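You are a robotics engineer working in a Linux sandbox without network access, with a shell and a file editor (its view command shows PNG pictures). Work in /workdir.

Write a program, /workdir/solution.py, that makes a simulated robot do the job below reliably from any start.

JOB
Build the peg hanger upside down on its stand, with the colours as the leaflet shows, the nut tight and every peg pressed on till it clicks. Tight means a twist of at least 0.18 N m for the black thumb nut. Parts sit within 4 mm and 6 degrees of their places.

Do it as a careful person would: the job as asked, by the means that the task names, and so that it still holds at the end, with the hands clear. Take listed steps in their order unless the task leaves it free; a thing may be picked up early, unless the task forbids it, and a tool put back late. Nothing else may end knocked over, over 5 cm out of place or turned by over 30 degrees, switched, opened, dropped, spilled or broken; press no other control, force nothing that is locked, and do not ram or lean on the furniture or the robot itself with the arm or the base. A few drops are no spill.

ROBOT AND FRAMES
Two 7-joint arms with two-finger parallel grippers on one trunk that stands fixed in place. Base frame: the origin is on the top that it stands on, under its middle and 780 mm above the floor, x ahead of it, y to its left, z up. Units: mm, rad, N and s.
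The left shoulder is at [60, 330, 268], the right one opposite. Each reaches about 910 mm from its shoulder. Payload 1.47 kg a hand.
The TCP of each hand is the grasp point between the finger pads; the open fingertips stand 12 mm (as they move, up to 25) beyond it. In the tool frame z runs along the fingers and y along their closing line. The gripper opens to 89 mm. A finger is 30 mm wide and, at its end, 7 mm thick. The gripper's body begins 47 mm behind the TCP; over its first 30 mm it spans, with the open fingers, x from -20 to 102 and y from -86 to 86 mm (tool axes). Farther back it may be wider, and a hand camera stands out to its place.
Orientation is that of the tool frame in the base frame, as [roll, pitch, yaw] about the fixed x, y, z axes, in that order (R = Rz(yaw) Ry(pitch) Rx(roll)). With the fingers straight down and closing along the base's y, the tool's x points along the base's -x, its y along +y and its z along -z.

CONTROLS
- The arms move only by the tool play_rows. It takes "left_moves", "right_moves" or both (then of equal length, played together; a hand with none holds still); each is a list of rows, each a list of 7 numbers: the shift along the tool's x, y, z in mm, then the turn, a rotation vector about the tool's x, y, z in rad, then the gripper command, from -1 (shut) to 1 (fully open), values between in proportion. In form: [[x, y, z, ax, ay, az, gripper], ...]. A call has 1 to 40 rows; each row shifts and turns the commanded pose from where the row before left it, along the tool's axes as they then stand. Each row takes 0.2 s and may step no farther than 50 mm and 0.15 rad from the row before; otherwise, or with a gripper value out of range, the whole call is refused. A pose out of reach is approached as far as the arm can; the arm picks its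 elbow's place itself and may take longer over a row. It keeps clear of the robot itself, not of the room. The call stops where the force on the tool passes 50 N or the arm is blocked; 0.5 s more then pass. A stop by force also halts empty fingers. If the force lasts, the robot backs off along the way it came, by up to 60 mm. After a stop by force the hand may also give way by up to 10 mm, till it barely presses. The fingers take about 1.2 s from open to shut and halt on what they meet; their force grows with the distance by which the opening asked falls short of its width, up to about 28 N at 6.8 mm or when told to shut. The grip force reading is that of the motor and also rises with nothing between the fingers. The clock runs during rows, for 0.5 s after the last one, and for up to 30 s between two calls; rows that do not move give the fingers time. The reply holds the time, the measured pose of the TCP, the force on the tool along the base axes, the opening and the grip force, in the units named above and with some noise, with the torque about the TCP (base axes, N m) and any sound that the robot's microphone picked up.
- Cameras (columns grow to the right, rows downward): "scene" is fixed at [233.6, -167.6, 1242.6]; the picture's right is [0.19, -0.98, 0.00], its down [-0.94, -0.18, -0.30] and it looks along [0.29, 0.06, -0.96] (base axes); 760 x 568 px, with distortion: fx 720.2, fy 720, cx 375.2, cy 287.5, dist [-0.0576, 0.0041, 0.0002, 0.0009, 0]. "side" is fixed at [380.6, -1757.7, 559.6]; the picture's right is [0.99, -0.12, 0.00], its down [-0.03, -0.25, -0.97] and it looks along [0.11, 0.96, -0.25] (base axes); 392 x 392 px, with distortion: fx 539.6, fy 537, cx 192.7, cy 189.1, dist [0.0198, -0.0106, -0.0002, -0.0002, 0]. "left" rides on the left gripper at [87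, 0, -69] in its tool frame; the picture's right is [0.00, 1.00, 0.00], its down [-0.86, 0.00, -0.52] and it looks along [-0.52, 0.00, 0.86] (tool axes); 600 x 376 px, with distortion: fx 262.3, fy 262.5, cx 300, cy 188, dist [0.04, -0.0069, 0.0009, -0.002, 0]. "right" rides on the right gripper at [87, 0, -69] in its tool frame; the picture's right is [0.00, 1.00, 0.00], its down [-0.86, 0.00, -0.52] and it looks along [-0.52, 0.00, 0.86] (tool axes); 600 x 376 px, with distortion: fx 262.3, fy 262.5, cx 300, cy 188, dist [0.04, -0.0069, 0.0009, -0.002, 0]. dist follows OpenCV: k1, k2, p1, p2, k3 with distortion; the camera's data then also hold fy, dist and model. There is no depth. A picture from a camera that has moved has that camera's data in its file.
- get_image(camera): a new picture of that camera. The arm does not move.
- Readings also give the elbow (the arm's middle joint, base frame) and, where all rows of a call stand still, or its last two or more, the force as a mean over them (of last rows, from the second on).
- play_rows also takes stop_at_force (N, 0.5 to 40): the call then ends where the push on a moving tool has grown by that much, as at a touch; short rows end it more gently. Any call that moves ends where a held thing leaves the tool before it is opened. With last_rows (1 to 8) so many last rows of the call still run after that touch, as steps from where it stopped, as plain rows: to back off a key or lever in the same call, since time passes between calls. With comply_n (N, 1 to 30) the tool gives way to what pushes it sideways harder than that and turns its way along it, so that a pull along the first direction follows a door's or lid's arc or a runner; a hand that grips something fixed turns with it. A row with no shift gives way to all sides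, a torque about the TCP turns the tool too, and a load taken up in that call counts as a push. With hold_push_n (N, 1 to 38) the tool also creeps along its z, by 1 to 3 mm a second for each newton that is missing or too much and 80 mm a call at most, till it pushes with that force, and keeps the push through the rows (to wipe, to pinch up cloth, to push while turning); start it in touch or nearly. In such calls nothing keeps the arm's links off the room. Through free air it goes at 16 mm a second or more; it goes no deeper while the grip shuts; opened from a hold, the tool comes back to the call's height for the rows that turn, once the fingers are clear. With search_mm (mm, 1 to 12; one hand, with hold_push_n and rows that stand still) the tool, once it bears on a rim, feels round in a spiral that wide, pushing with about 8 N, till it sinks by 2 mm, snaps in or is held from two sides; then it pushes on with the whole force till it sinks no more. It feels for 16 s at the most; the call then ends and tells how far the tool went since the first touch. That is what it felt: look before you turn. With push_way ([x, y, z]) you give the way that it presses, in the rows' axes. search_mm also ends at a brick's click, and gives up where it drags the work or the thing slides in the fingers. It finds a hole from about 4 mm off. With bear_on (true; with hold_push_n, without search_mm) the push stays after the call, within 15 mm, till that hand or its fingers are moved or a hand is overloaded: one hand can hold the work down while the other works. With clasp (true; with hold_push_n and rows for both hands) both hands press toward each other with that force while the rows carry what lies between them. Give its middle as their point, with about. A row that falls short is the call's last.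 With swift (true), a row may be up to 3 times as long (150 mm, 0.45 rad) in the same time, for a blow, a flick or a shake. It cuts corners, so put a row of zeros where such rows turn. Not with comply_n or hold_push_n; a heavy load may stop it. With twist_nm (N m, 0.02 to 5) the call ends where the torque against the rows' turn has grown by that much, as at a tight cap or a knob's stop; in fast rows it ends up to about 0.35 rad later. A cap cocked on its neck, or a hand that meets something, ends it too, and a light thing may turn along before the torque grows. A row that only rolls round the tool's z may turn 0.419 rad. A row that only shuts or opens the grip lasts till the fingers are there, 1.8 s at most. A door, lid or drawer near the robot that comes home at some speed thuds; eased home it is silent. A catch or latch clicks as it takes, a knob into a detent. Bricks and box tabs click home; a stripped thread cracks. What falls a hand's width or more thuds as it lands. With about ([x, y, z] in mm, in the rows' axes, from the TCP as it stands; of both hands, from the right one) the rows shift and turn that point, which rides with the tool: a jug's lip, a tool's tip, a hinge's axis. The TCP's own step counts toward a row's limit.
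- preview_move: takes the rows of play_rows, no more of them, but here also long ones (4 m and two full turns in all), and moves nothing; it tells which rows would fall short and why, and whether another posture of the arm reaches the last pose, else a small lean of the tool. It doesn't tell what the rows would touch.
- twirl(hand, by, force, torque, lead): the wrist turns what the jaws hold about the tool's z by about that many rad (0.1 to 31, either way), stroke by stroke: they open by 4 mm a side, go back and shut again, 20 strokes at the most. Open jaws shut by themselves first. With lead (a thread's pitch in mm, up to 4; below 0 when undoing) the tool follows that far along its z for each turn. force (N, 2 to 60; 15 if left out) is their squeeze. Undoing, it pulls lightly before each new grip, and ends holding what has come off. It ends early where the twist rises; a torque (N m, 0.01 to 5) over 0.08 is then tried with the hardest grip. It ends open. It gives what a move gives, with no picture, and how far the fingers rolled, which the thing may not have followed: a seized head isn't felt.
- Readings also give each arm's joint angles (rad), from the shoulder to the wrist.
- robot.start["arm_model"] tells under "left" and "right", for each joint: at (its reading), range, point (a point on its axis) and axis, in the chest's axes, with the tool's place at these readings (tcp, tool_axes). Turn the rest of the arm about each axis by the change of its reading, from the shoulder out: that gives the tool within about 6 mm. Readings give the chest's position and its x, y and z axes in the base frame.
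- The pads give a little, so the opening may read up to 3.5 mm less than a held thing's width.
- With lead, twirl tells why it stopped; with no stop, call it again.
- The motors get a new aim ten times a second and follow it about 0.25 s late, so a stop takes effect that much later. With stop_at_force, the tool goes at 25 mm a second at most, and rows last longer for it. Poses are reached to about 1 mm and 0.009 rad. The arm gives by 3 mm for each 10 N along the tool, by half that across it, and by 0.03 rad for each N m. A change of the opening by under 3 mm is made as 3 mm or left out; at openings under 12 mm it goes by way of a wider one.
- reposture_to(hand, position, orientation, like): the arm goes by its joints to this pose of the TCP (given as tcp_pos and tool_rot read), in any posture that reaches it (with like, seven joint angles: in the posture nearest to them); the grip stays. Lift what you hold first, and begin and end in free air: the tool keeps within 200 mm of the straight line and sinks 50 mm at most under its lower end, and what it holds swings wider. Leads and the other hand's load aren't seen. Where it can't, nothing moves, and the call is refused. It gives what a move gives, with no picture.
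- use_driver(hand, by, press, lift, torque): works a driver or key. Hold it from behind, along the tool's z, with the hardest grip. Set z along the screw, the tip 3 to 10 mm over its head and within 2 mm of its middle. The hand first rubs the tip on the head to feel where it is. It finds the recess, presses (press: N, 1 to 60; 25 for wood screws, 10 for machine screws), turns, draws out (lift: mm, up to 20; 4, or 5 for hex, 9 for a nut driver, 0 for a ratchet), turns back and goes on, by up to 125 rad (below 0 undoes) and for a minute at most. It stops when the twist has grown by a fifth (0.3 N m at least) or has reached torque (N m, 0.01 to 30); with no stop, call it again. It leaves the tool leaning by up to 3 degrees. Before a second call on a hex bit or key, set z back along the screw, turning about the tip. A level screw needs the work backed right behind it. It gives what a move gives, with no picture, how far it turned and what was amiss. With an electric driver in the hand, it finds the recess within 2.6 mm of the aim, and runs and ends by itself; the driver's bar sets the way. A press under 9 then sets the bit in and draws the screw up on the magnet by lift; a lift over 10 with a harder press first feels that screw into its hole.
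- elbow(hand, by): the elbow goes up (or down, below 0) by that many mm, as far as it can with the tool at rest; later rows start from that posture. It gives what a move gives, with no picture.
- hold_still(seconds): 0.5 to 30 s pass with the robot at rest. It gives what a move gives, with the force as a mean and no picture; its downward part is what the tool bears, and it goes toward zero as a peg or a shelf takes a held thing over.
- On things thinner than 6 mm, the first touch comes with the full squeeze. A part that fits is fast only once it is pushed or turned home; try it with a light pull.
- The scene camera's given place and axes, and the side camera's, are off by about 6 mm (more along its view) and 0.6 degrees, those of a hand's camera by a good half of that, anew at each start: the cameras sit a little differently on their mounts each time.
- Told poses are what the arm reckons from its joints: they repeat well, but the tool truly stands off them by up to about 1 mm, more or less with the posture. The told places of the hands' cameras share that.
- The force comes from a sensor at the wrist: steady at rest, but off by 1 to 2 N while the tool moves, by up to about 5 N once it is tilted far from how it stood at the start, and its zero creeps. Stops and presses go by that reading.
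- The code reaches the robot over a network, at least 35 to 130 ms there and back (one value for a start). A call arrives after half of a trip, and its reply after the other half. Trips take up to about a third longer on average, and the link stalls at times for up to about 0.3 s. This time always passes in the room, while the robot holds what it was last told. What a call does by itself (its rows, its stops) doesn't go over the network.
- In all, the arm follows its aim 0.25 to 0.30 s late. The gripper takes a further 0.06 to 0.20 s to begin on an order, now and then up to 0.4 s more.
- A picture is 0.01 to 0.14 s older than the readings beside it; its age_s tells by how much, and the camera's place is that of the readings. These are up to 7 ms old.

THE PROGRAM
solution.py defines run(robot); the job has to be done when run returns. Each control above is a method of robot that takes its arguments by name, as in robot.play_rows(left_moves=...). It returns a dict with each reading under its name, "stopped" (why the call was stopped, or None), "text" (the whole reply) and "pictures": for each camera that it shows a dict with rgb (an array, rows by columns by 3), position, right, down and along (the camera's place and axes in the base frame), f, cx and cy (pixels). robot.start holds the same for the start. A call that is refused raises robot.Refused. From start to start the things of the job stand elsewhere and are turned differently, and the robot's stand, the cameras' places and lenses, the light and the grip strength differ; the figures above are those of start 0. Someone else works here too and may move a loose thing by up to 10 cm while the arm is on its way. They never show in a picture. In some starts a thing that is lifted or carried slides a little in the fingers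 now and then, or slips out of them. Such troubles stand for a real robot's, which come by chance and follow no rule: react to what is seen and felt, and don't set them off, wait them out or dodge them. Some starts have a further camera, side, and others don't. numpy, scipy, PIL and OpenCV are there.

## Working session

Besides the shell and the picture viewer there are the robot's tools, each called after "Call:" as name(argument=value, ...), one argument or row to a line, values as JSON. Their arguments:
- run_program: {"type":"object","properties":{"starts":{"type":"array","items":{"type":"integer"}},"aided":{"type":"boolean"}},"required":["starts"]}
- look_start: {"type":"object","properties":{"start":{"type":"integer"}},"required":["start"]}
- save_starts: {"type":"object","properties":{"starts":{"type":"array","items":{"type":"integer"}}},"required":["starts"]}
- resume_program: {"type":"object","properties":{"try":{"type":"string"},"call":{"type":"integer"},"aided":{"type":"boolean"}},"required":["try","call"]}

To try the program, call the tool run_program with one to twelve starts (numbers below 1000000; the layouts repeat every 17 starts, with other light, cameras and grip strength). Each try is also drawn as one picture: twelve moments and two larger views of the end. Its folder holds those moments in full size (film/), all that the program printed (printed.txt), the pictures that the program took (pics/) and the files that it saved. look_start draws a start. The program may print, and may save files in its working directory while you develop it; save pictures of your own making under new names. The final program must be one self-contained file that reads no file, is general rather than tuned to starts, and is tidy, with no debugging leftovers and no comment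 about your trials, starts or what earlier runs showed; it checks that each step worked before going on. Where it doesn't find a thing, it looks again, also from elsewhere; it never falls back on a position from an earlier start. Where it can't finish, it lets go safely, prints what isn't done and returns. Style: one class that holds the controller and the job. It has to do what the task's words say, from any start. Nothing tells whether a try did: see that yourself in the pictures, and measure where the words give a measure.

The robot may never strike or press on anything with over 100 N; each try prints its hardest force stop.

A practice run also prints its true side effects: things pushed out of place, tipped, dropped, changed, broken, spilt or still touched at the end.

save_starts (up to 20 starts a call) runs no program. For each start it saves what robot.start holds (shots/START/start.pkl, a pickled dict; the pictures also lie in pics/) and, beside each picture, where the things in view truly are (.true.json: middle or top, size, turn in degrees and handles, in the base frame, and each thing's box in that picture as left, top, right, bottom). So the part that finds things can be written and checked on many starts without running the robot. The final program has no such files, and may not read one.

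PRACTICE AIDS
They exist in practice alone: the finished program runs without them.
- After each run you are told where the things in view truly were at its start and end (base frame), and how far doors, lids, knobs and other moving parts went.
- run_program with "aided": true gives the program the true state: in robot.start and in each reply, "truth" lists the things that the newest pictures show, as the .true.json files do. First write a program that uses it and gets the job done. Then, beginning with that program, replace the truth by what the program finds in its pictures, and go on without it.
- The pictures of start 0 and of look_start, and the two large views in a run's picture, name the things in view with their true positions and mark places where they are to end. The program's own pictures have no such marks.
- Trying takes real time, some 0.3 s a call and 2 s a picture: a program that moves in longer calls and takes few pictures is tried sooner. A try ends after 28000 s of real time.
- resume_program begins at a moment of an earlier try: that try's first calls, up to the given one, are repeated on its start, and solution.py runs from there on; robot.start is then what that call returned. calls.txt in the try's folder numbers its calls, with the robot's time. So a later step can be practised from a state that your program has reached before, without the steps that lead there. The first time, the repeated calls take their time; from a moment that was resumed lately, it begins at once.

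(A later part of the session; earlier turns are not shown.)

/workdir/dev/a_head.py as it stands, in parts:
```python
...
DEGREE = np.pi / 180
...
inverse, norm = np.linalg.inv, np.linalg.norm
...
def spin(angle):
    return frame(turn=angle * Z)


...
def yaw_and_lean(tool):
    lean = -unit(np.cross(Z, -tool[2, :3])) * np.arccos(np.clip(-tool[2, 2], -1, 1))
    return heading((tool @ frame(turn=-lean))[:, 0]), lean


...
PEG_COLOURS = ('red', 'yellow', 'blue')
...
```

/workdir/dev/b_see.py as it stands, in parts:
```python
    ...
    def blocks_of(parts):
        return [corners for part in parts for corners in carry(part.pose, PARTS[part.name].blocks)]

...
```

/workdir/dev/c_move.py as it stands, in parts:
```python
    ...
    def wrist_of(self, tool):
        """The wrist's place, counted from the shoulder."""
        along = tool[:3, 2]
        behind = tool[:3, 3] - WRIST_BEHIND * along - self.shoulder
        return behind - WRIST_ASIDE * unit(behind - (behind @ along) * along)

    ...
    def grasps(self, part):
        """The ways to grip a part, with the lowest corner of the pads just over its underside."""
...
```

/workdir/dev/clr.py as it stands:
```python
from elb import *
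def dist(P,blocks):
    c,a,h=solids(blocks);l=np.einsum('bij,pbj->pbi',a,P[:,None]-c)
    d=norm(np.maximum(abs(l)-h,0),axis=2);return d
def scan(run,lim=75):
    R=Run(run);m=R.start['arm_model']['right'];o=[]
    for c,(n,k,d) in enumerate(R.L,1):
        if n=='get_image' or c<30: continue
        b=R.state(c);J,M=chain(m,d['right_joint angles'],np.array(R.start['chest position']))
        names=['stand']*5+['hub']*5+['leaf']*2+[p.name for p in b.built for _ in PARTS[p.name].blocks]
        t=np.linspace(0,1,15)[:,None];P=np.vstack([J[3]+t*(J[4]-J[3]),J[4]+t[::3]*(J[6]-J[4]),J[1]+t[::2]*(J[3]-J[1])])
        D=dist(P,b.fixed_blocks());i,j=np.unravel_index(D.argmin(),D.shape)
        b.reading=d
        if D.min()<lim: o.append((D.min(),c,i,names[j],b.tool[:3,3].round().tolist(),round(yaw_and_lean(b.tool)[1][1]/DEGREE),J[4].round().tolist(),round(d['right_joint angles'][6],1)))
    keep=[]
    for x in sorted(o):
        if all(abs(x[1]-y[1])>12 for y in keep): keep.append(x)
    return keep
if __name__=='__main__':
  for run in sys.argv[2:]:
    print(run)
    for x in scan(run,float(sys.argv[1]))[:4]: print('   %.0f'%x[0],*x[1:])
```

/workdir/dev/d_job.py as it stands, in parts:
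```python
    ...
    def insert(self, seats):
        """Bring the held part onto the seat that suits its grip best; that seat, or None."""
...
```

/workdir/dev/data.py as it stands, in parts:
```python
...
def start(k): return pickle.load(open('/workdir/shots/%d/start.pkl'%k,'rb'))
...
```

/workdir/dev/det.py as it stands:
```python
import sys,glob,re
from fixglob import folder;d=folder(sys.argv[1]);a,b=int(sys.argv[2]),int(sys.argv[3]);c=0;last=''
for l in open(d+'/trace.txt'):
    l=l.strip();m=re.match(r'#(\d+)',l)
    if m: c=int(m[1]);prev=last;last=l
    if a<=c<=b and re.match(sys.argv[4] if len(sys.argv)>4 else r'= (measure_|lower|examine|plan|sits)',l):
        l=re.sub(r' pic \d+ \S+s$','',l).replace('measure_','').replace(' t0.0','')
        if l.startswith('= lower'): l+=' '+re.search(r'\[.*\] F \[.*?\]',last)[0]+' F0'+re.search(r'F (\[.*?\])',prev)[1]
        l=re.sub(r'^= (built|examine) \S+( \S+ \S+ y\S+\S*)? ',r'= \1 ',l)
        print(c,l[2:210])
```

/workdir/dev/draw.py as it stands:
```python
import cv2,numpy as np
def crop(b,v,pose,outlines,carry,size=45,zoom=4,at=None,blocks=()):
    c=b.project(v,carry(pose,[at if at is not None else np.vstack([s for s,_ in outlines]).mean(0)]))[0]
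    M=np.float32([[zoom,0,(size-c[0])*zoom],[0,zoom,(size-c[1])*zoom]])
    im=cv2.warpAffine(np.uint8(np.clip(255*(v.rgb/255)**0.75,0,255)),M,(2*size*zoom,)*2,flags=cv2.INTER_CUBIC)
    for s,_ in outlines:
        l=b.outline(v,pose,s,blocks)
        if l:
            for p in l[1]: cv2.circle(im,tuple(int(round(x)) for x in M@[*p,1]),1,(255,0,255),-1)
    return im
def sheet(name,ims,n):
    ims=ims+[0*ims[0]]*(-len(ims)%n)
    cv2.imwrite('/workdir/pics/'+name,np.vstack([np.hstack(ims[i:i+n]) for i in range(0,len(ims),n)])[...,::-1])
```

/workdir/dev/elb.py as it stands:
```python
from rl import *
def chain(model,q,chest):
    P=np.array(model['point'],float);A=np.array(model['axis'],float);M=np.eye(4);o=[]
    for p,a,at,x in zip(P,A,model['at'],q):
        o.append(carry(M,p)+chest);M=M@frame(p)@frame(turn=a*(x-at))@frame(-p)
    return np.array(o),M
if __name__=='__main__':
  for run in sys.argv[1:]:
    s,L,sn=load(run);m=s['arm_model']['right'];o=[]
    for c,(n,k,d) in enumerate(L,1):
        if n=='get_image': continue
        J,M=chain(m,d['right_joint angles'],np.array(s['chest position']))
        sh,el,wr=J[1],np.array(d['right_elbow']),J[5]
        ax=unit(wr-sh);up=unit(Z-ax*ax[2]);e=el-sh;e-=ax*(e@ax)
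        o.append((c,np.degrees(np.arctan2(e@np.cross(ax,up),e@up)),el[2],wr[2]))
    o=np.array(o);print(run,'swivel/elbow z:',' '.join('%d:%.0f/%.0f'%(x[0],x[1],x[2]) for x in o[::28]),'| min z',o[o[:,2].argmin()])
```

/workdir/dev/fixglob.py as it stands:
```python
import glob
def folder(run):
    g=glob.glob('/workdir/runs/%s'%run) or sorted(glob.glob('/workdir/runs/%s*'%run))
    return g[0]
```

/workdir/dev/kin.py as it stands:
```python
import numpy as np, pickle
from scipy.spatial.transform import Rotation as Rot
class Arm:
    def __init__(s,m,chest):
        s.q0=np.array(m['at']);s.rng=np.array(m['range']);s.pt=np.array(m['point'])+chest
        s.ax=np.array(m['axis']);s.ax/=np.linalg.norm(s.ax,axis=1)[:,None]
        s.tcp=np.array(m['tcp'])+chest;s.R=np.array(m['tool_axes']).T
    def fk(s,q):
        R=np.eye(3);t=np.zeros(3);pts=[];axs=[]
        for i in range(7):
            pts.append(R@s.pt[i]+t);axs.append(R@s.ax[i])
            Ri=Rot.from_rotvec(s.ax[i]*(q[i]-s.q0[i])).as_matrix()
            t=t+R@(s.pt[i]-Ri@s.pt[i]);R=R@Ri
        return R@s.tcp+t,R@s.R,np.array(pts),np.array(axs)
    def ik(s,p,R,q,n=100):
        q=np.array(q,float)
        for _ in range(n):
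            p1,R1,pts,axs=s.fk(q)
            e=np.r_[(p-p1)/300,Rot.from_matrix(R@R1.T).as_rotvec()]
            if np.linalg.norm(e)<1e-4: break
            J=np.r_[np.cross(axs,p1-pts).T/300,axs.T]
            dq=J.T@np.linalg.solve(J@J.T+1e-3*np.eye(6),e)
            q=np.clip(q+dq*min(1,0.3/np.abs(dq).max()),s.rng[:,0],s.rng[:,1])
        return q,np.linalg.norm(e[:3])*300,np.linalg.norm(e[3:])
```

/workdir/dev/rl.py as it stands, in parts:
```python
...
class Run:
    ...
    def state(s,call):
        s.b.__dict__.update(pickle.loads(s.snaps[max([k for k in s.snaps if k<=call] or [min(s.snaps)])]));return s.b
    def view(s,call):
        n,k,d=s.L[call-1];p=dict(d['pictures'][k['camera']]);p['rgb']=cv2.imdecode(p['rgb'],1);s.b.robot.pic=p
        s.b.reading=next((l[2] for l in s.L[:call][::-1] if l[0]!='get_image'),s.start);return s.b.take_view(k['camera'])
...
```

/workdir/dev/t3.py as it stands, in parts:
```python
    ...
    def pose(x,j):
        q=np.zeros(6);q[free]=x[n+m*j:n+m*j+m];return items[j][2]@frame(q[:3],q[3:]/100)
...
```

View /workdir/start0/pics/000_side.png

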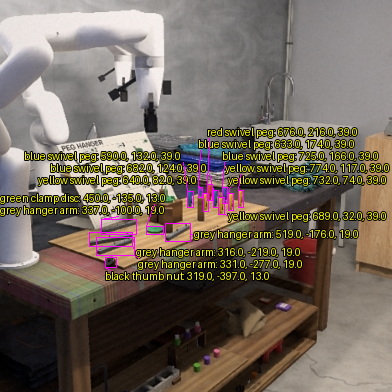

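```bash
cd /workdir/dev; cat > t7.py <<'E'
from clr import *
from kin import Arm
R=Run('023_start0');A=Arm(R.start['arm_model']['right'],np.array(R.start['chest position']))
def links(q):
    _,_,P,ax=A.fk(q);f=ax[4]*np.sign(ax[4]@(P[4]-P[3]))
    return np.vstack([P[4]-t*f for t in np.linspace(0,340,18)]),P,ax
for run,c in (('023_start3',351),('023_start3',352),('023_start3',368),('023_start0',392),('023_start9',389),('023_start10',345),('023_start5',476)):
    r=Run(run);q=r.L[c-1][2]['right_joint angles'];b=r.state(c);pts,P,ax=links(q)
    bl=b.blocks_of([p for p in b.built if p.name in PEG_COLOURS]);D=dist(pts,bl);i,j=np.unravel_index(D.argmin(),D.shape)
    top=bl[j][1::2].mean(0)-pts[i];n=np.cross(ax[5],ax[4])
    print(run,c,np.round(q,2),'axis dist %.0f at %d'%(D.min(),i*20),'along j6 %.0f across %.0f'%(top@ax[5],top@n))
def family(T,q):
    out=[]
    q,e,_=A.ik(T[:3,3],T[:3,:3],q,300)
    if e>1: return out
    for sg in (1,-1):
        p=q.copy();last=None
        for _ in range(60):
            p1,R1,pts,axs=A.fk(p);J=np.r_[np.cross(axs,p1-pts).T/300,axs.T];n=np.linalg.svd(J)[2][-1]
            n=n*(sg*np.sign(n[6]) if last is None else np.sign(n@last));last=n
            p,e,_=A.ik(T[:3,3],T[:3,:3],p+0.12*n,30)
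            if e>1: break
            out.append(p)
    return out
for name,c,call in (('yellow',392,386),('blue',513,506)):
    b=R.state(call);d=R.L[c-1][2];b.reading=d;q0=d['right_joint angles']
    peg=max([p for p in b.loose if p.name==name],key=lambda p:p.pose[0,3]);print(name,peg.pose[:3,3])
    bl=b.blocks_of([p for p in b.built if p.name in ('red','yellow')])
    for yaw in (0,15,30,-15,-30):
        for pitch in (34,40,46):
            g=[g for g in b.grasps(peg) if g.width==12 and g.opening==26 and abs(yaw_and_lean(inverse(g.grip))[1][1]/DEGREE-pitch)<.5 and abs(yaw_and_lean(inverse(g.grip))[0])<.1][0]
            T=peg.pose@spin(yaw*DEGREE)@inverse(g.grip);F=family(T,q0)
            if not F: print(yaw,pitch,'none, span %.0f'%norm(b.wrist_of(T)));continue
            res=sorted((round(p[4],1),round(dist(links(p)[0],bl).min()),round(A.fk(p)[2][3][2])) for p in F if A.fk(p)[2][3][2]>280)
            print(yaw,pitch,'span %.0f'%norm(b.wrist_of(T)),'(q5,clear,elbow z)',*['%.1f/%d/%d'%x for x in res[::max(len(res)//8,1)]])
E
python t7.py
```

```text
023_start3 351 [-2.28 -1.16  2.6   1.08  1.44  0.44 -1.15] axis dist 82 at 40 along j6 -77 across 37
023_start3 352 [-2.3  -1.24  2.58  0.95  1.42  0.45 -1.09] axis dist 79 at 60 along j6 -75 across 36
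023_start3 368 [-2.28 -1.24  2.57  0.99  1.45  0.45 -1.11] axis dist 71 at 60 along j6 -70 across 28
023_start0 392 [-2.35 -1.25  2.62  0.9   1.11  0.52 -0.84] axis dist 80 at 80 along j6 -55 across 62
023_start9 389 [-2.34 -1.25  2.62  0.9   1.09  0.5  -0.78] axis dist 79 at 80 along j6 -55 across 61
023_start10 345 [-2.36 -1.24  2.67  0.92  1.1   0.5  -0.86] axis dist 79 at 60 along j6 -56 across 61
023_start5 476 [-2.14 -1.24  2.46  1.02  1.28  0.5  -0.81] axis dist 73 at 0 along j6 -47 across 60
yellow [773.05 117.07   8.5 ]
0 34 span 637 (q5,clear,elbow z) 0.4/93/311 0.4/94/311 0.4/94/311 0.4/94/311 0.4/94/311 0.4/94/311 0.4/94/311 0.7/91/304 1.4/81/280
0 40 span 622 (q5,clear,elbow z) 0.6/78/330 0.6/78/331 0.6/78/331 0.6/78/331 0.6/78/331 0.6/78/331 0.6/78/331 0.8/79/327 1.5/74/296
0 46 span 610 (q5,clear,elbow z) 0.9/65/336 0.9/65/336 0.9/65/336 0.9/65/336 0.9/65/336 0.9/65/336 0.9/65/336 0.9/66/335 1.6/68/312
15 34 none, span 649
15 40 span 635 (q5,clear,elbow z) 0.7/97/310 0.7/97/310 0.7/97/310 0.7/97/310 0.7/97/310 0.7/97/310 0.7/97/310 0.8/97/309 1.5/83/289
15 46 span 623 (q5,clear,elbow z) 1.0/89/323 1.0/89/323 1.0/89/323 1.0/89/323 1.0/89/323 1.0/89/323 1.0/89/323 1.0/89/323 1.6/79/304
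30 34 none, span 669
30 40 none, span 658
30 46 none, span 648
-15 34 span 634 (q5,clear,elbow z) 0.1/88/318 0.1/88/318 0.1/88/318 0.1/88/318 0.1/88/318 0.1/88/318 0.1/88/318 0.1/88/318 0.6/86/307
-15 40 span 619 (q5,clear,elbow z) 0.1/67/335 0.1/68/336 0.1/68/336 0.1/68/336 0.1/68/336 0.1/68/336 0.1/68/336 0.7/70/322 1.4/70/288
-15 46 span 607 (q5,clear,elbow z) 0.1/45/340 0.3/45/339 0.4/47/336 0.6/50/332 0.8/55/327 1.0/54/320 1.2/53/308 1.4/52/298 1.5/51/293
-30 34 span 640 (q5,clear,elbow z) -0.2/91/304 -0.2/91/304 -0.2/91/304 -0.2/91/304 -0.2/91/304 -0.2/91/304 -0.2/91/304 -0.1/91/303 0.5/87/290
-30 40 span 626 (q5,clear,elbow z) -0.4/78/327 -0.4/78/327 -0.4/78/327 -0.4/78/327 -0.4/78/327 -0.4/78/327 -0.4/78/327 -0.1/75/325 0.6/70/304
-30 46 span 614 (q5,clear,elbow z) -0.7/67/336 -0.7/68/335 -0.7/68/335 -0.7/68/335 -0.7/68/335 -0.7/68/335 -0.7/68/335 -0.0/54/328 0.6/43/305
blue [723.63 166.74   8.49]
0 34 span 623 (q5,clear,elbow z) 0.4/92/339 0.4/92/339 0.4/92/339 0.4/92/339 0.4/92/339 0.4/92/339 0.4/92/339 0.8/95/328 1.5/92/295
0 40 span 608 (q5,clear,elbow z) 0.6/73/350 0.6/73/350 0.6/73/350 0.6/73/350 0.6/73/350 0.6/73/350 0.6/73/350 1.0/75/341 1.7/74/292
0 46 span 597 (q5,clear,elbow z) 0.9/55/352 0.9/55/352 0.9/55/352 0.9/55/352 0.9/55/352 0.9/55/352 0.9/55/352 1.1/59/348 1.8/61/308
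15 34 span 634 (q5,clear,elbow z) 0.6/99/321 0.6/99/321 0.6/99/321 0.6/99/321 0.6/99/321 0.6/99/321 0.6/99/321 0.8/101/317 1.6/92/283
15 40 span 620 (q5,clear,elbow z) 0.8/87/338 0.8/87/338 0.8/87/338 0.8/87/338 0.8/87/338 0.8/87/338 0.8/87/338 1.0/91/334 1.7/86/296
15 46 span 608 (q5,clear,elbow z) 1.1/81/345 1.1/81/345 1.1/81/345 1.1/81/345 1.1/81/345 1.1/81/345 1.1/81/345 1.1/82/344 1.8/79/313
30 34 none, span 654
30 40 span 641 (q5,clear,elbow z) 0.8/91/294 0.8/91/295 0.8/91/295 0.8/91/295 0.8/91/295 0.8/91/295 0.8/91/295 0.8/91/295 0.9/92/293
30 46 span 632 (q5,clear,elbow z) 1.0/79/313 1.0/79/313 1.0/79/313 1.0/79/313 1.0/79/313 1.0/79/313 1.0/79/313 1.0/80/312 1.7/82/295
-15 34 span 622 (q5,clear,elbow z) 0.0/87/342 0.0/88/342 0.0/88/342 0.0/88/342 0.0/88/342 0.0/88/342 0.0/88/342 0.8/83/323
-15 40 span 607 (q5,clear,elbow z) 0.0/61/353 -0.0/63/354 -0.0/63/354 -0.0/63/354 -0.0/63/354 -0.0/63/354 0.1/59/352 0.9/59/332 1.6/64/280
-15 46 span 595 (q5,clear,elbow z) -0.2/46/356 -0.0/39/355 0.2/33/354 0.3/30/353 0.5/28/348 0.7/32/343 0.9/38/338 1.1/43/330 1.2/47/321 1.5/50/298 1.6/50/291
-30 34 span 629 (q5,clear,elbow z) -0.3/93/331 -0.3/93/331 -0.3/93/331 -0.3/93/331 -0.3/93/331 -0.3/93/331 -0.3/93/331 0.0/89/328 0.6/86/310
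-30 40 span 615 (q5,clear,elbow z) -0.5/75/346 -0.5/76/346 -0.5/76/346 -0.5/76/346 -0.5/76/346 -0.5/76/346 -0.5/76/346 0.1/63/338 0.7/64/312
-30 46 span 603 (q5,clear,elbow z) -0.8/69/351 -0.8/70/351 -0.8/70/351 -0.8/70/351 -0.8/70/351 -0.8/70/351 -0.5/59/350 0.1/36/337 0.8/44/309
```

```bash
cd /workdir/dev; grep -E "= sits.*False" ../runs/023_start{6,10,0,2,4}/trace.txt | sed 's/.*start//; s/.trace.txt: *= sits//; s/TRUE.*//; s/s[01]\.[0-9]* -> False//' | awk '{k=$1" "substr($2,1,9); if(c[k]++<1) print}' | cut -c1-140; python - <<'E'
import sys; sys.path.insert(0,'/workdir/dev')
from rl import *
R=Run('023_start6');b=R.state(565);ims=[]
for c in [c for c in R.pics if c<=565][-2:]:
    v=R.view(c);ims.append(np.uint8(v.rgb))
cv2.imwrite('/workdir/pics/c5_a.png',np.hstack(ims)[...,::-1])
E
```

```text
6 yellowP(490.4 39.1 101.0 y89.7 t0.0) fit(P(490.4 39.1 101.0 y89.7 t0.0) 0.95 n84)
6 blueP(357.3 -34.4 101.1 y-0.9 t0.0) fit(P(357.5 -34.6 101.0 y-0.9 t0.0) 1.00 n4)
6 blueP(358.0 -33.9 101.1 y-1.1 t0.0) fit(P(358.0 -34.0 101.1 y-1.1 t0.0) 1.00 n4)
6 blueP(491.2 96.5 100.8 y90.0 t0.1) fit(P(491.2 96.5 100.8 y90.0 t0.1) 0.92 n78)
6 armP(492.0 47.8 89.5 y89.3 t0.1) fit(P(492.0 47.8 89.5 y89.3 t0.1) 0.92 n106)
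6 blueP(492.1 96.5 101.2 y89.6 t0.2) fit(P(492.1 96.5 101.2 y89.6 t0.2) 0.89 n76)
6 armP(493.5 47.8 89.5 y88.4 t0.1) fit(P(493.5 47.8 89.5 y88.4 t0.1) 0.93 n110)
6 blueP(494.3 96.7 101.4 y88.9 t0.3) fit(P(494.3 96.7 101.4 y88.9 t0.3) 0.91 n78)
6 armP(491.6 47.7 89.5 y89.5 t0.5) fit(P(491.6 47.7 89.5 y89.5 t0.5) 0.78 n102)
6 blueP(490.9 96.4 100.7 y89.7 t0.2) fit(P(490.9 96.4 100.7 y89.7 t0.2) 0.89 n75)
6 blueP(493.4 96.6 100.7 y88.8 t0.3) fit(P(493.4 96.6 100.7 y88.8 t0.3) 0.90 n73)
10 yellowP(493.1 38.2 100.8 y87.5 t0.1) fit(P(493.1 38.2 100.8 y87.5 t0.1) 0.95 n83)
10 blueP(494.8 96.6 99.9 y87.7 t0.0) fit(P(494.8 96.6 99.9 y87.7 t0.0) 0.93 n56)
10 armP(493.1 48.6 89.2 y87.3 t0.1) fit(P(493.1 48.6 89.2 y87.3 t0.1) 0.92 n110)
10 blueP(495.3 95.8 99.8 y87.3 t0.1) fit(P(495.3 95.8 99.8 y87.3 t0.1) 0.97 n59)
10 armP(490.4 49.5 89.2 y89.7 t0.3) fit(P(490.4 49.5 89.2 y89.7 t0.3) 0.81 n101)
10 blueP(489.5 96.8 100.2 y90.3 t0.1) fit(P(489.5 96.8 100.2 y90.3 t0.1) 0.90 n57)
10 blueP(488.7 97.2 100.3 y90.4 t0.6) fit(P(488.7 97.2 100.3 y90.4 t0.6) 0.91 n58)
10 blueP(356.5 -36.5 100.9 y-0.3 t0.0) fit(P(356.5 -36.3 101.0 y-0.2 t0.0) 1.00 n5)
10 armP(488.7 54.0 88.7 y90.8 t0.1) fit(P(488.7 54.0 88.7 y90.8 t0.1) 0.77 n99)
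10 blueP(486.9 97.6 99.4 y91.4 t0.6) fit(P(486.9 97.6 99.4 y91.4 t0.6) 0.88 n68)
0 blueP(355.5 -35.2 100.9 y-0.6 t0.0) fit(P(355.3 -35.4 100.9 y-0.6 t0.0) 1.00 n1)
0 blueP(356.1 -36.5 100.9 y-0.2 t0.0) fit(P(356.0 -36.3 100.9 y-0.2 t0.0) 1.00 n2)
2 armP(408.7 -42.6 84.0 y-178.1 t0.2) fit(P(408.7 -42.6 84.0 y-178.1 t0.2) 0.63 n43)
2 blueP(355.1 -40.8 100.4 y0.6 t0.0) fit(P(355.0 -40.8 100.4 y0.6 t0.0) 1.00 n4)
4 blueP(356.5 -35.4 101.3 y-1.3 t0.0) fit(P(356.5 -35.3 101.3 y-1.3 t0.0) 1.00 n6)
4 blueP(355.7 -37.6 101.4 y-0.4 t0.0) fit(P(355.9 -37.3 101.3 y-0.4 t0.0) 1.00 n5)
```

View /workdir/pics/c5_a.png

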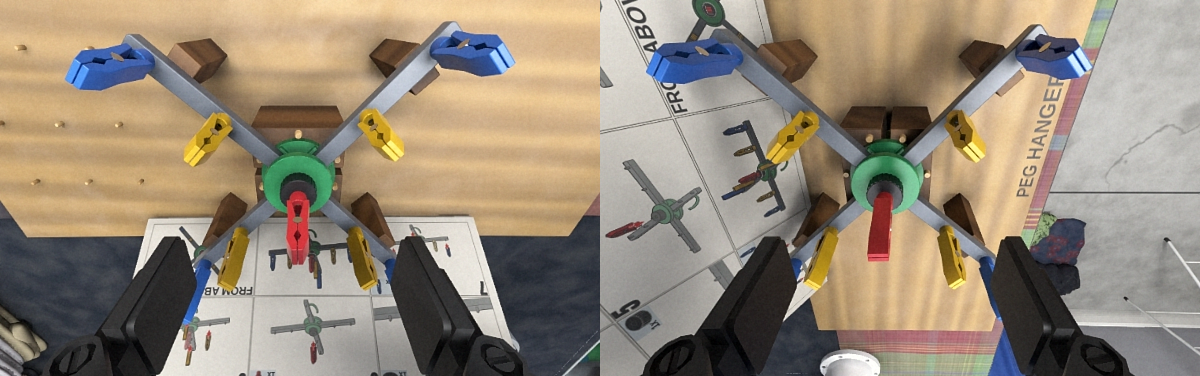

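```bash
cd /workdir/dev; python det.py 023_start0 175 206 '(#|= (plan|exam|lower|feel|travel)|> (pick|insert)|preview)' | sed 's/TRUE/T/g; s/F \[[^]]*\]//; s/play_ t[0-9]*//' | cut -c1-250 | awk 'NR<9 || /travel|reach|prev|stopped|plan|exam/' | head -40; for s in 5 6 9; do grep -B8 -m1 "< pick -> False" ../runs/023_start$s/trace.txt | grep -E "examine|plan|stopped" | cut -c1-170; done
```

```text
176 76  [309.2, -419.5, 149.0]  w 41.9 j7 -1.02
177 77  [309.5, -419.4, 95.8]  w 41.9 j7 -1.04
177 travel T(311.5 -419.5 97.3 y14.1 p0 r16) -> True 
177 examine -> nutP(320.9 -393.6 9.6 y167.9 t41.2)s0.79 T [318.0, -397.0, 13.0] y-108.0 t38 d[ 0.2 -0.5 -1.5]
177 examine -> nutP(319.8 -393.4 7.2 y168.6 t39.7)s0.63 T [318.0, -397.0, 13.0] y-108.0 t38 d[ 1.2 -0.8  0.8]
177 pick nutP(319.8 -393.4 7.2 y168.6 t39.7)s0.74 [24] call 178
177 plan nutP(319.8 -393.4 7.2 y168.6 t39.7)s0.74 -> grasp(c11 o42 T(-2.2 -3.8 30.1 y-120.0 p16 r-0)) 
179 79  [269.7, -442.8, 148.8]  w 41.9 j7 -2.58
180 travel T(271.5 -443.0 70.0 y57.3 p55 r-9) -> True 
180 examine -> nutP(316.3 -396.9 -0.4 y176.6)s0.66 T [318.0, -397.0, 13.0] y-108.0 t38 d[ 1.7 -0.1  6.9]
180 examine -> nutP(319.9 -393.3 7.5 y168.8 t39.4)s0.68 T [318.0, -397.0, 13.0] y-108.0 t38 d[ 1.1 -0.9  0.5]
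189 89  [312.9, -367.0, 150.0]  w 27.2 j7 -2.49 right hand out of reach, approached as far as the arm can: row 6 (row 6: the arm would meet the robot's body; short by 34.0 mm and 0.07 r
190 90  [312.9, -367.0, 150.0]  w 27.2 j7 -2.49 right hand out of reach, approached as far as the arm can: row 3 (row 3: the arm would meet the robot's body; short by 37.0 mm and 0.07 r
191 91  [313.0, -367.0, 150.0]  w 27.2 j7 -2.49 right hand out of reach, approached as far as the arm can: row 3 (row 3: the arm would meet the robot's body; short by 37.0 mm and 0.07 
191 travel T(478.4 -43.5 230.0 y31.0 p16 r-0) -> False 
192 92  [331.5, -330.7, 158.8]  w 27.2 j7 -2.14 right hand out of reach, approached as far as the arm can: row 4 (row 4: the arm would meet the robot's body; short by 32.0 mm and 0.052 
193 93  [331.7, -331.0, 158.9]  w 27.2 j7 -2.14 right hand out of reach, approached as far as the arm can: row 3 (row 3: the arm would meet the robot's body; short by 37.0 mm and 0.052
194 94  [331.7, -331.0, 158.9]  w 27.2 j7 -2.14 right hand out of reach, approached as far as the arm can: row 3 (row 3: the arm would meet the robot's body; short by 37.0 mm and 0.052
194 travel T(480.3 -46.0 230.0 y46.0 p16 r-0) -> False 
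194 eview:  row 2 (row 2: the arm would meet the robot's body; short by 118.0 mm and 0.367 rad; another posture of the arm reaches th
195 95  [331.7, -331.0, 158.9]  w 27.2 j7 -2.14 right hand out of reach, approached as far as the arm can: row 3 (row 3: the arm would meet the robot's body; short by 37.0 mm and 0.087
196 96  [331.7, -331.0, 158.9]  w 27.2 j7 -2.14 right hand out of reach, approached as far as the arm can: row 3 (row 3: the arm would meet the robot's body; short by 37.0 mm and 0.087 
197 97  [331.7, -331.0, 158.9]  w 27.2 j7 -2.14 right hand out of reach, approached as far as the arm can: row 3 (row 3: the arm would meet the robot's body; short by 37.0 mm and 0.087 
197 travel T(477.1 -40.7 230.0 y16.0 p16 r-0) -> False 
197 eview:  row 2 (row 2: the arm would meet the robot's body; short by 118.0 mm and 0.367 rad; another posture of the arm reaches th
198 travel T(482.8 -47.8 230.0 y61.0 p16 r-0) -> True 
204 04  [490.3, -33.9, 152.1]  w 27.2 j7 -1.19 stopped in row 16 (right hand): touch
```

```bash
cd /workdir/dev; wc -l *.py; cat a_head.py
```

```text
   328 a_head.py
   317 a_head_v3.py
   401 b_see.py
   399 b_see_v3.py
    44 ba.py
    53 base.py
   202 c_move.py
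   194 c_move_v3.py
    10 cal_all.py
    22 clr.py
   234 core.py
     9 crops.py
   380 d_job.py
   332 d_job_v3.py
     9 data.py
    10 det.py
    13 draw.py
   368 e1.py
     4 ed.py
    16 elb.py
     4 fixglob.py
    19 inhand.py
    14 inpeg.py
    24 kin.py
    13 leaf.py
    17 mk.py
    33 off.py
     9 p_feel.py
    15 p_hub.py
    10 p_nut.py
    12 p_play.py
    19 plan_test.py
    20 rl.py
    37 sm.py
    33 t1.py
    53 t2.py
    66 t3.py
    12 t6.py
    35 t7.py
    54 util.py
    12 v1.py
    10 yaws.py
    82 z_debug.py
  3948 total
"""Builds the peg hanger upside down on its stand, with the right hand and its camera.

Poses are 4 x 4 matrices in the base frame; lengths are in mm, angles in rad, forces in N.
Each part is a few convex shapes whose outlines are fitted to the edges in the pictures,
and a few boxes that keep the hand clear of it.
"""
import heapq
import itertools
from types import SimpleNamespace

import cv2
import numpy as np
from scipy.spatial.transform import Rotation

X, Y, Z = np.eye(3)
DEGREE = np.pi / 180
QUARTER = np.pi / 2
inverse, norm = np.linalg.inv, np.linalg.norm


def frame(position=(0, 0, 0), turn=(0, 0, 0)):
    """A pose from a position and a rotation vector."""
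    pose = np.eye(4)
    pose[:3, :3] = cv2.Rodrigues(np.array(turn, float))[0]
    pose[:3, 3] = position
    return pose


def spin(angle):
    return frame(turn=angle * Z)


def shifted(pose, shift):
    return frame(shift) @ pose


def carry(pose, points):
    return np.asarray(points, float) @ pose[:3, :3].T + pose[:3, 3]


def turn_of(pose):
    return Rotation.from_matrix(pose[:3, :3]).as_rotvec()


def apart(first, second):
    return norm(first[:3, 3] - second[:3, 3])


def unit(vectors):
    return vectors / (norm(vectors, axis=-1, keepdims=True) + 1e-12)


def ramp(value, low, high):
    return np.clip((value - low) / (high - low), 0, 1)


def heading(vector):
    return np.arctan2(vector[1], vector[0])


def wrap(angle, period=2 * np.pi):
    return (angle + period / 2) % period - period / 2


def pointing_down(yaw, lean=(0, 0, 0)):
    """A tool with its x toward yaw, leaning by a rotation vector in its own axes."""
    return spin(yaw) @ frame(turn=np.pi * X) @ frame(turn=lean)


def yaw_and_lean(tool):
    lean = -unit(np.cross(Z, -tool[2, :3])) * np.arccos(np.clip(-tool[2, 2], -1, 1))
    return heading((tool @ frame(turn=-lean))[:, 0]), lean


def backed(tool, distance, rise=0.0):
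    return shifted(tool @ frame(-distance * Z), rise * Z)


def rows_through(poses, opening, step=45.0, turn_step=0.14):
    """Rows that lead in straight lines from the first pose through the others."""
    rows = []
    for start, end in zip(poses, poses[1:]):
        change = inverse(start) @ end
        count = int(max(apart(start, end) / step, norm(turn_of(change)) / turn_step)) + 1
        shift, turn = change[:3, 3] / count, turn_of(change) / count
        rows += [[*carry(frame(turn=-k * turn), shift), *turn, 2 * opening / FULL_OPENING - 1] for k in range(count)]
    return np.round(rows, 6).tolist()


def without(things, thing):
    return [other for other in things if other is not thing]


def cheapest(options, *extras):
    """The option with the least cost, and that cost; an extra cost is worked out only where it matters."""
    queue = sorted((option.cost, index, 0) for index, option in enumerate(options))
    while queue and queue[0][0] < np.inf:
        cost, index, stage = heapq.heappop(queue)
        if stage == len(extras):
            return options[index], cost
        heapq.heappush(queue, (cost + extras[stage](options[index]), index, stage + 1))
    return None, np.inf


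def block(xs, ys, zs, yaw=0.0):
    """The corners of a box."""
    return carry(spin(yaw), list(itertools.product(xs, ys, zs)))


def drum(radius, zs, x=0.0, y=0.0):
    """Points on the rims of an upright cylinder."""
    angles = np.linspace(0, 2 * np.pi, 48, endpoint=False)
    return np.array([(x + radius * np.cos(a), y + radius * np.sin(a), z) for z in zs for a in angles])


def drum_blocks(radius, zs):
    return [block((-radius, radius), (-0.42 * radius, 0.42 * radius), zs, k * QUARTER / 2) for k in range(4)]


def solids(blocks):
    """Boxes as their centres, unit axes and half sizes."""
    corners = np.reshape(blocks, (-1, 8, 3))
    edges = corners[:, [4, 2, 1]] - corners[:, :1]
    return corners.mean(1), unit(edges), norm(edges, axis=2) / 2


def gap(first, second):
    """A lower bound of the distance between two sets of boxes, below 0 where they overlap."""
    (centre_a, axes_a, half_a), (centre_b, axes_b, half_b) = solids(first), solids(second)
    near = norm(centre_a[:, None] - centre_b, axis=2) - norm(half_a, axis=1)[:, None] - norm(half_b, axis=1)
    a, b = np.nonzero(near < 50)
    crossed = np.cross(axes_a[a, :, None], axes_b[b, None]).reshape(-1, 9, 3)
    ways = np.concatenate([axes_a[a], axes_b[b], unit(crossed + 1e-6 * axes_a[a, :1])], axis=1)
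    spans = np.concatenate([axes_a[a] * half_a[a, :, None], axes_b[b] * half_b[b, :, None]], axis=1)
    between = abs(ways @ (centre_b[b] - centre_a[a])[..., None])[..., 0]
    return (between - abs(ways @ spans.transpose(0, 2, 1)).sum(2)).max(1).min(initial=50.0)


def hidden(eye, points, blocks, margin=1.5):
    """Which points lie behind one of the boxes, seen from the eye."""
    result, rays = np.zeros(len(points), bool), (points - eye).T
    for centre, axes, half in zip(*solids(blocks)):
        start, way = (axes @ (eye - centre))[:, None], axes @ rays + 1e-9
        first, second = ((side * (half[:, None] + margin) - start) / way for side in (-1, 1))
        enter, leave = np.minimum(first, second).max(0), np.maximum(first, second).min(0)
        result |= (enter < leave) & (enter < 1) & (leave > 0)
    return result


def fingertip(opening):
    """How far the fingers stand beyond the TCP."""
    return np.interp(opening, (0, 14, 26, 40, 60, 66, 89), (24.3, 25.2, 25.0, 24.2, 21.2, 19.5, 12.2))


def finger_blocks(opening, tip=None):
    tip, inner = tip or fingertip(opening), opening / 2
    knuckle = np.interp(opening, (0, 26, 40, 66, 89), (50, 61, 67, 76, 83))
    back = np.interp(opening, (0, 26, 40, 66, 89), (38, 43, 48, 56, 66))
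    root = fingertip(opening)
    return [block(xs, (side * inner, side * outer), zs) for side in (-1, 1) for xs, outer, zs in (
        ((-15, 15), inner + 7, (root - 11, tip)),
        ((-15, 15), inner + 13, (root - 38, tip - 11)),
        ((-15, 15), inner + 18, (-80, tip - 36)),
        ((-9, 9), (inner + 22 + knuckle) / 2, (-80, root - 48)),
        ((-9, 9), knuckle, (-120, 12 - back)))]


def greyness(red, blue, far, near):
    return ramp(np.hypot(red + 0.17, blue - 0.33), far, near)


def share_of_peak(values):
    return values / (values.max(1, keepdims=True) + 0.03)


# How much a pixel belongs to a colour, from its log ratios red/green and blue/green and its
# log brightness, each taken against the board's wood. The last three compare along a line.
COLOURS = {
    'wood': lambda r, b, v: ramp(np.hypot(r, 0.7 * b), 0.16, 0.07),
    'green': lambda r, b, v: ramp(-r - 0.7 * np.maximum(b, 0), 0.1, 0.5),
    'yellow': lambda r, b, v: ramp(-b, 0.1, 0.5),
    'blue': lambda r, b, v: ramp(b, 0.42, 0.65),
    'red': lambda r, b, v: ramp(r, 0.4, 0.7),
    'brown': lambda r, b, v: ramp(4 * r - 0.6 * v, 0.1, 1.0),
    'pale': lambda r, b, v: ramp(v + np.minimum(r, 0), -0.4, 0.3),
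    'paper': lambda r, b, v: ramp(np.hypot(r + 0.12, b - 0.23), 0.2, 0.07) * ramp(v, -0.6, -0.2),
    'grey': lambda r, b, v: greyness(r, b, 0.34, 0.06),
    'plain grey': lambda r, b, v: greyness(r, b, 0.18, 0.07) * ramp(v, -0.9, -0.55),
    'black': lambda r, b, v: np.maximum(greyness(r, b, 0.2, 0.04), ramp(v, -0.8, -1.4)),
    'lit grey': lambda r, b, v: share_of_peak(greyness(r, b, 0.34, 0.06) * np.exp(v)),
    'light': lambda r, b, v: ramp(v - v.max(1, keepdims=True), -0.5, 0),
    'dark': lambda r, b, v: ramp(v - v.min(1, keepdims=True), 0.7, 0),
}

# The hand's body, its rear box, the camera with its strut, and the wrist, in the tool frame.
HAND = [block((-23, 31), (-51, 51), (-150, -45)), block((-58, 0), (-21, 21), (-150, -80)),
        block((72, 110), (-14, 14), (-150, -62)), block((0, 80), (-14, 14), (-150, -88)),
        block((-45, 45), (-45, 45), (-300, -120))]
# The arm's span to its wrist; the wrist lies this far behind the TCP and this far aside.
ARM_SPAN, WRIST_BEHIND, WRIST_ASIDE = 632, 247, 76
FULL_OPENING, HOVER, LOOKOUT, SEATED, PRESS_LIMIT = 89, 65, 60, 2.6, 39
# The twist, in N m, that the nut is run down with, and the twist that it then has to bear.
NUT_TORQUE, PROOF_TORQUE = 0.25, 0.22
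# Where a part is tried on its seat, one try after the other.
NUDGES = [(0, 0), (0, 0.8), (0, -0.8), (1.2, 0), (-1.2, 0), (0, 1.7), (0, -1.7), (2.4, 0), (-2.4, 0)]
PITCHES = np.radians([0, 10, -10, 20, -20, 28, -30, 34, 40, 46, 55])
# How much wider than the part the fingers open, how much higher and farther aside they stay, and what that costs.
FINGER_SETTINGS = ((14, 0, 0, 0), (7, 0, 0, 8), (7, 3, 0, 16), (7, 5, 0, 24), (7, 2, 7, 28), (7, 2, -7, 28))

# The stand's frame lies in the middle of the hub's plate, with its x along the board.
STAND_HEIGHT, BOARD_THICKNESS = 80, 9
BOARD_X, BOARD_Y = (-370, 370), (-180, 140)
STAND = [block((-40, 40), (-40, 40), (-STAND_HEIGHT, -8))] + [
    block((108, 128), (-14, 14), (-STAND_HEIGHT, 0), (k + 0.5) * QUARTER) for k in range(4)]
STAND_OUTLINES = [(shape, 'brown') for shape in STAND] + [
    (drum(2.4, (-5, -2), 35.8 * np.cos(a), 35.8 * np.sin(a)), 'pale')
    for a in np.radians([22.5, -22.5, 90, -90, 157.5, -157.5])]

GROUND = [block(BOARD_X, BOARD_Y, (-30, 0)), block((-900, 900), (-900, 900), (-60, -BOARD_THICKNESS))]

# Camera places over the board: x, y, height, and the tool's yaw and pitch in degrees.
HIGH_VIEWS = [(-200, -40, 320, 0, 10), (-40, -60, 320, 0, 10), (200, -20, 300, 0, 25), (-110, 20, 310, 90, 15),
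              (60, -90, 310, -90, 15), (-330, -60, 320, -150, 0)]
HUB_VIEWS = [(-70, -20, 205, -150, 0), (0, -70, 205, -90, 0), (10, -50, 205, 0, 0), (-30, 0, 240, 0, 30),
             (-10, 70, 205, 90, 0)]
HANGER_VIEWS = [(0, -110, 280, -90, 0), (110, -10, 280, 0, 0)]
SEARCH_VIEWS = [(-280, -100, 260, 0, 20), (-270, 50, 260, 0, 20), (0, -140, 260, 0, 25), (0, 70, 290, 0, 25),
                (270, -100, 250, 0, 35), (250, 60, 250, 0, 35), (-400, -60, 260, -90, 10), (-170, -190, 260, -90, 10)]

# The hub's frame has its x toward a pin. Heights are those of a part's underside over the plate.
PIN_RADIUS, ARM_HOLE, ARM_STUDS = 21, -59, (-5, 53)
# How far the hub can turn either way in the stand, and how far an arm may point off its aim.
HUB_PLAY, SKEW_LIMIT = 2 * DEGREE, 0.9 * DEGREE
DISC_HEIGHT, NUT_HEIGHT, THREAD_START, STEM_HEIGHT, STUD_HEIGHT, THREAD_PITCH = 12, 20, 28, 35, 8, 1.25
ARM_SEATS = [spin(k * QUARTER) @ frame((PIN_RADIUS - ARM_HOLE) * X) for k in range(4)]
HUB = drum_blocks(32, (-8, 5)) + [block((-4, 4), (-4, 4), (0, STEM_HEIGHT + STUD_HEIGHT))]
HUB_RIM = [(drum(32, (-8, 0)), 'green')]
HUB_OUTLINES = HUB_RIM + [(block((18.5, 29.8), (8 * side, 10 * side), (4.2, 4.21), k * QUARTER), 'light')
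                          for k in range(4) for side in (-1, 1)]

# The leaflet's frame lies in the middle of its foot, with its y up the sheet.
LEAFLET_WIDTH, LEAFLET_LENGTH, LEAFLET_SLOPE = 420, 297, 58.4 * DEGREE
SHEET = block((-LEAFLET_WIDTH / 2, LEAFLET_WIDTH / 2), (0, LEAFLET_LENGTH), (-3, 0))
LEAFLET_PROP = carry(frame(turn=-LEAFLET_SLOPE * X), block((-210, 210), (165, 260), (0, 260)))

PEG_COLOURS = ('red', 'yellow', 'blue')
PEG_SHAPE = np.vstack([drum(5.3, (0,))] + [block((-half, half), (-6, 6), (z,))
                                           for half, z in ((7.5, 12), (6.5, 50), (3, 60))])
DIAMETERS = [spin(k * 15 * DEGREE)[:3, 0] for k in range(12)]
UPRIGHT = [np.eye(4)]


def tipped(angle, directions):
    return [spin(2 * np.pi * k / directions) @ frame(turn=angle * DEGREE * Y) for k in range(directions)]


# A part's frame lies in the middle of its underside. Entry is how high over its seat it may first touch.
# A look is the heights where its colour is looked for, a footprint of half length, half width and corner
# radius, and the attitudes that it may have there. A handle is a point, the closing line, the width
# there, how far the pads may reach beyond the point, and a cost.
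PARTS = {
    'arm': SimpleNamespace(
        height=12, entry=9, colour='plain grey', turning=(0.1, 0.2, 0.1),
        looks=[((10,), (67.5, 7, 0), UPRIGHT),
               ((10,), (67.5, 7, 0), [frame(turn=roll * DEGREE * X) for roll in (30, -30, 90, -90)])],
        handles=[((x, 0, 6), Y, 14, 9, abs(x + 15) / 2) for x in (-50, -38, -26, -15, -4, 8, 20, 35, 50)]
        + [((ARM_STUDS[0], 0, 17), line, 4.5, 3.5, 90) for line in DIAMETERS],
        blocks=[block((-67.5, 67.5), (-7, 7), (0, 12))]
        + [block((x - 2.3, x + 2.3), (-2.3, 2.3), (12, 20)) for x in ARM_STUDS],
        rough=[(block((-67.5, 67.5), (-7, 7), (0, 12)), 'grey')],
        fine=[(block((-67.05, 67.05), (-6.55, 6.55), (12, 12.01)), 'lit grey'), (drum(3, (12,), ARM_HOLE), 'dark')]
        + [(drum(2.2, (12, 18), x), 'dark') for x in ARM_STUDS]),
    'disc': SimpleNamespace(
        height=8, entry=STEM_HEIGHT + STUD_HEIGHT - DISC_HEIGHT, colour='green', turning=(0.2, 0.2, 0),
        looks=[((6,), (28, 28, 28), UPRIGHT), ((12,), (26, 26, 26), tipped(25, 4))],
        handles=[(4 * Z, line, 55, 9, 0) for line in DIAMETERS], blocks=drum_blocks(28, (0, 8)),
        rough=[(drum(27.8, (0, 8)), 'green')], fine=[(drum(27.8, (0, 8)), 'green'), (drum(5.2, (8,)), None)]),
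    'nut': SimpleNamespace(
        height=13, entry=STEM_HEIGHT + STUD_HEIGHT - THREAD_START, colour='black', turning=(0.2, 0.2, 0),
        looks=[((8,), (14, 14, 14), UPRIGHT), ((14,), (12, 12, 12), tipped(40, 6) + tipped(90, 6))],
        handles=[(6.5 * Z, line, 28, 14, 0) for line in DIAMETERS], blocks=drum_blocks(14, (0, 13)),
        rough=[(drum(14, (0, 13)), 'black')], fine=[(drum(14, (0, 13)), 'black'), (drum(4.2, (13,)), 'dark')]),
    **{colour: SimpleNamespace(
        height=60, entry=STUD_HEIGHT, colour=colour, turning=(0.2, 0.2, 0.3),
        looks=[((12, 30, 48), (7, 7, 7), UPRIGHT),
               ((8,), (30, 7, 4), [lying @ spin(QUARTER) for lying in tipped(90, 2)])],
        handles=[(46 * Z, Y, 12, 46, 0), (42 * Z, X, 14, 42, 60)], blocks=[block((-7.5, 7.5), (-6.5, 6.5), (0, 60))],
        rough=[(PEG_SHAPE, colour)], fine=[(PEG_SHAPE, colour)]) for colour in PEG_COLOURS},
}


class PegHangerBuilder:
    def __init__(self, robot):
        self.robot, self.reading = robot, robot.start
        self.aim, self.opening = self.tool, self.width
        self.shoulder = np.add(robot.start['arm_model']['right']['point'][0], robot.start['chest position'])
        self.camera_in_tool = inverse(self.tool) @ self.told_pose(robot.start['pictures']['right'])
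        self.mount_error = np.eye(4)
        self.wood = {}
        self.stand = self.hub = self.leaflet = self.held = None
        self.loose, self.built, self.failed_grasps = [], [], []
        self.needed = {'arm': len(ARM_SEATS), 'disc': 1, 'nut': 1}
        self.tight, self.heard = False, ''

    def pose_of(self, hand):
        turn = Rotation.from_euler('xyz', self.reading[f'{hand}_tool_rot']).as_rotvec()
        return frame(self.reading[f'{hand}_tcp_pos'], turn)

    @property
    def tool(self):
        return self.pose_of('right')

    @property
    def width(self):
        return self.reading['right_grip_width']

    @property
    def force(self):
        return np.array(self.reading['right_ft_force'], float)

    @property
    def clicked(self):
        return 'snap' in self.heard

    @property
    def board(self):
        return self.stand @ frame(-STAND_HEIGHT * Z)
```

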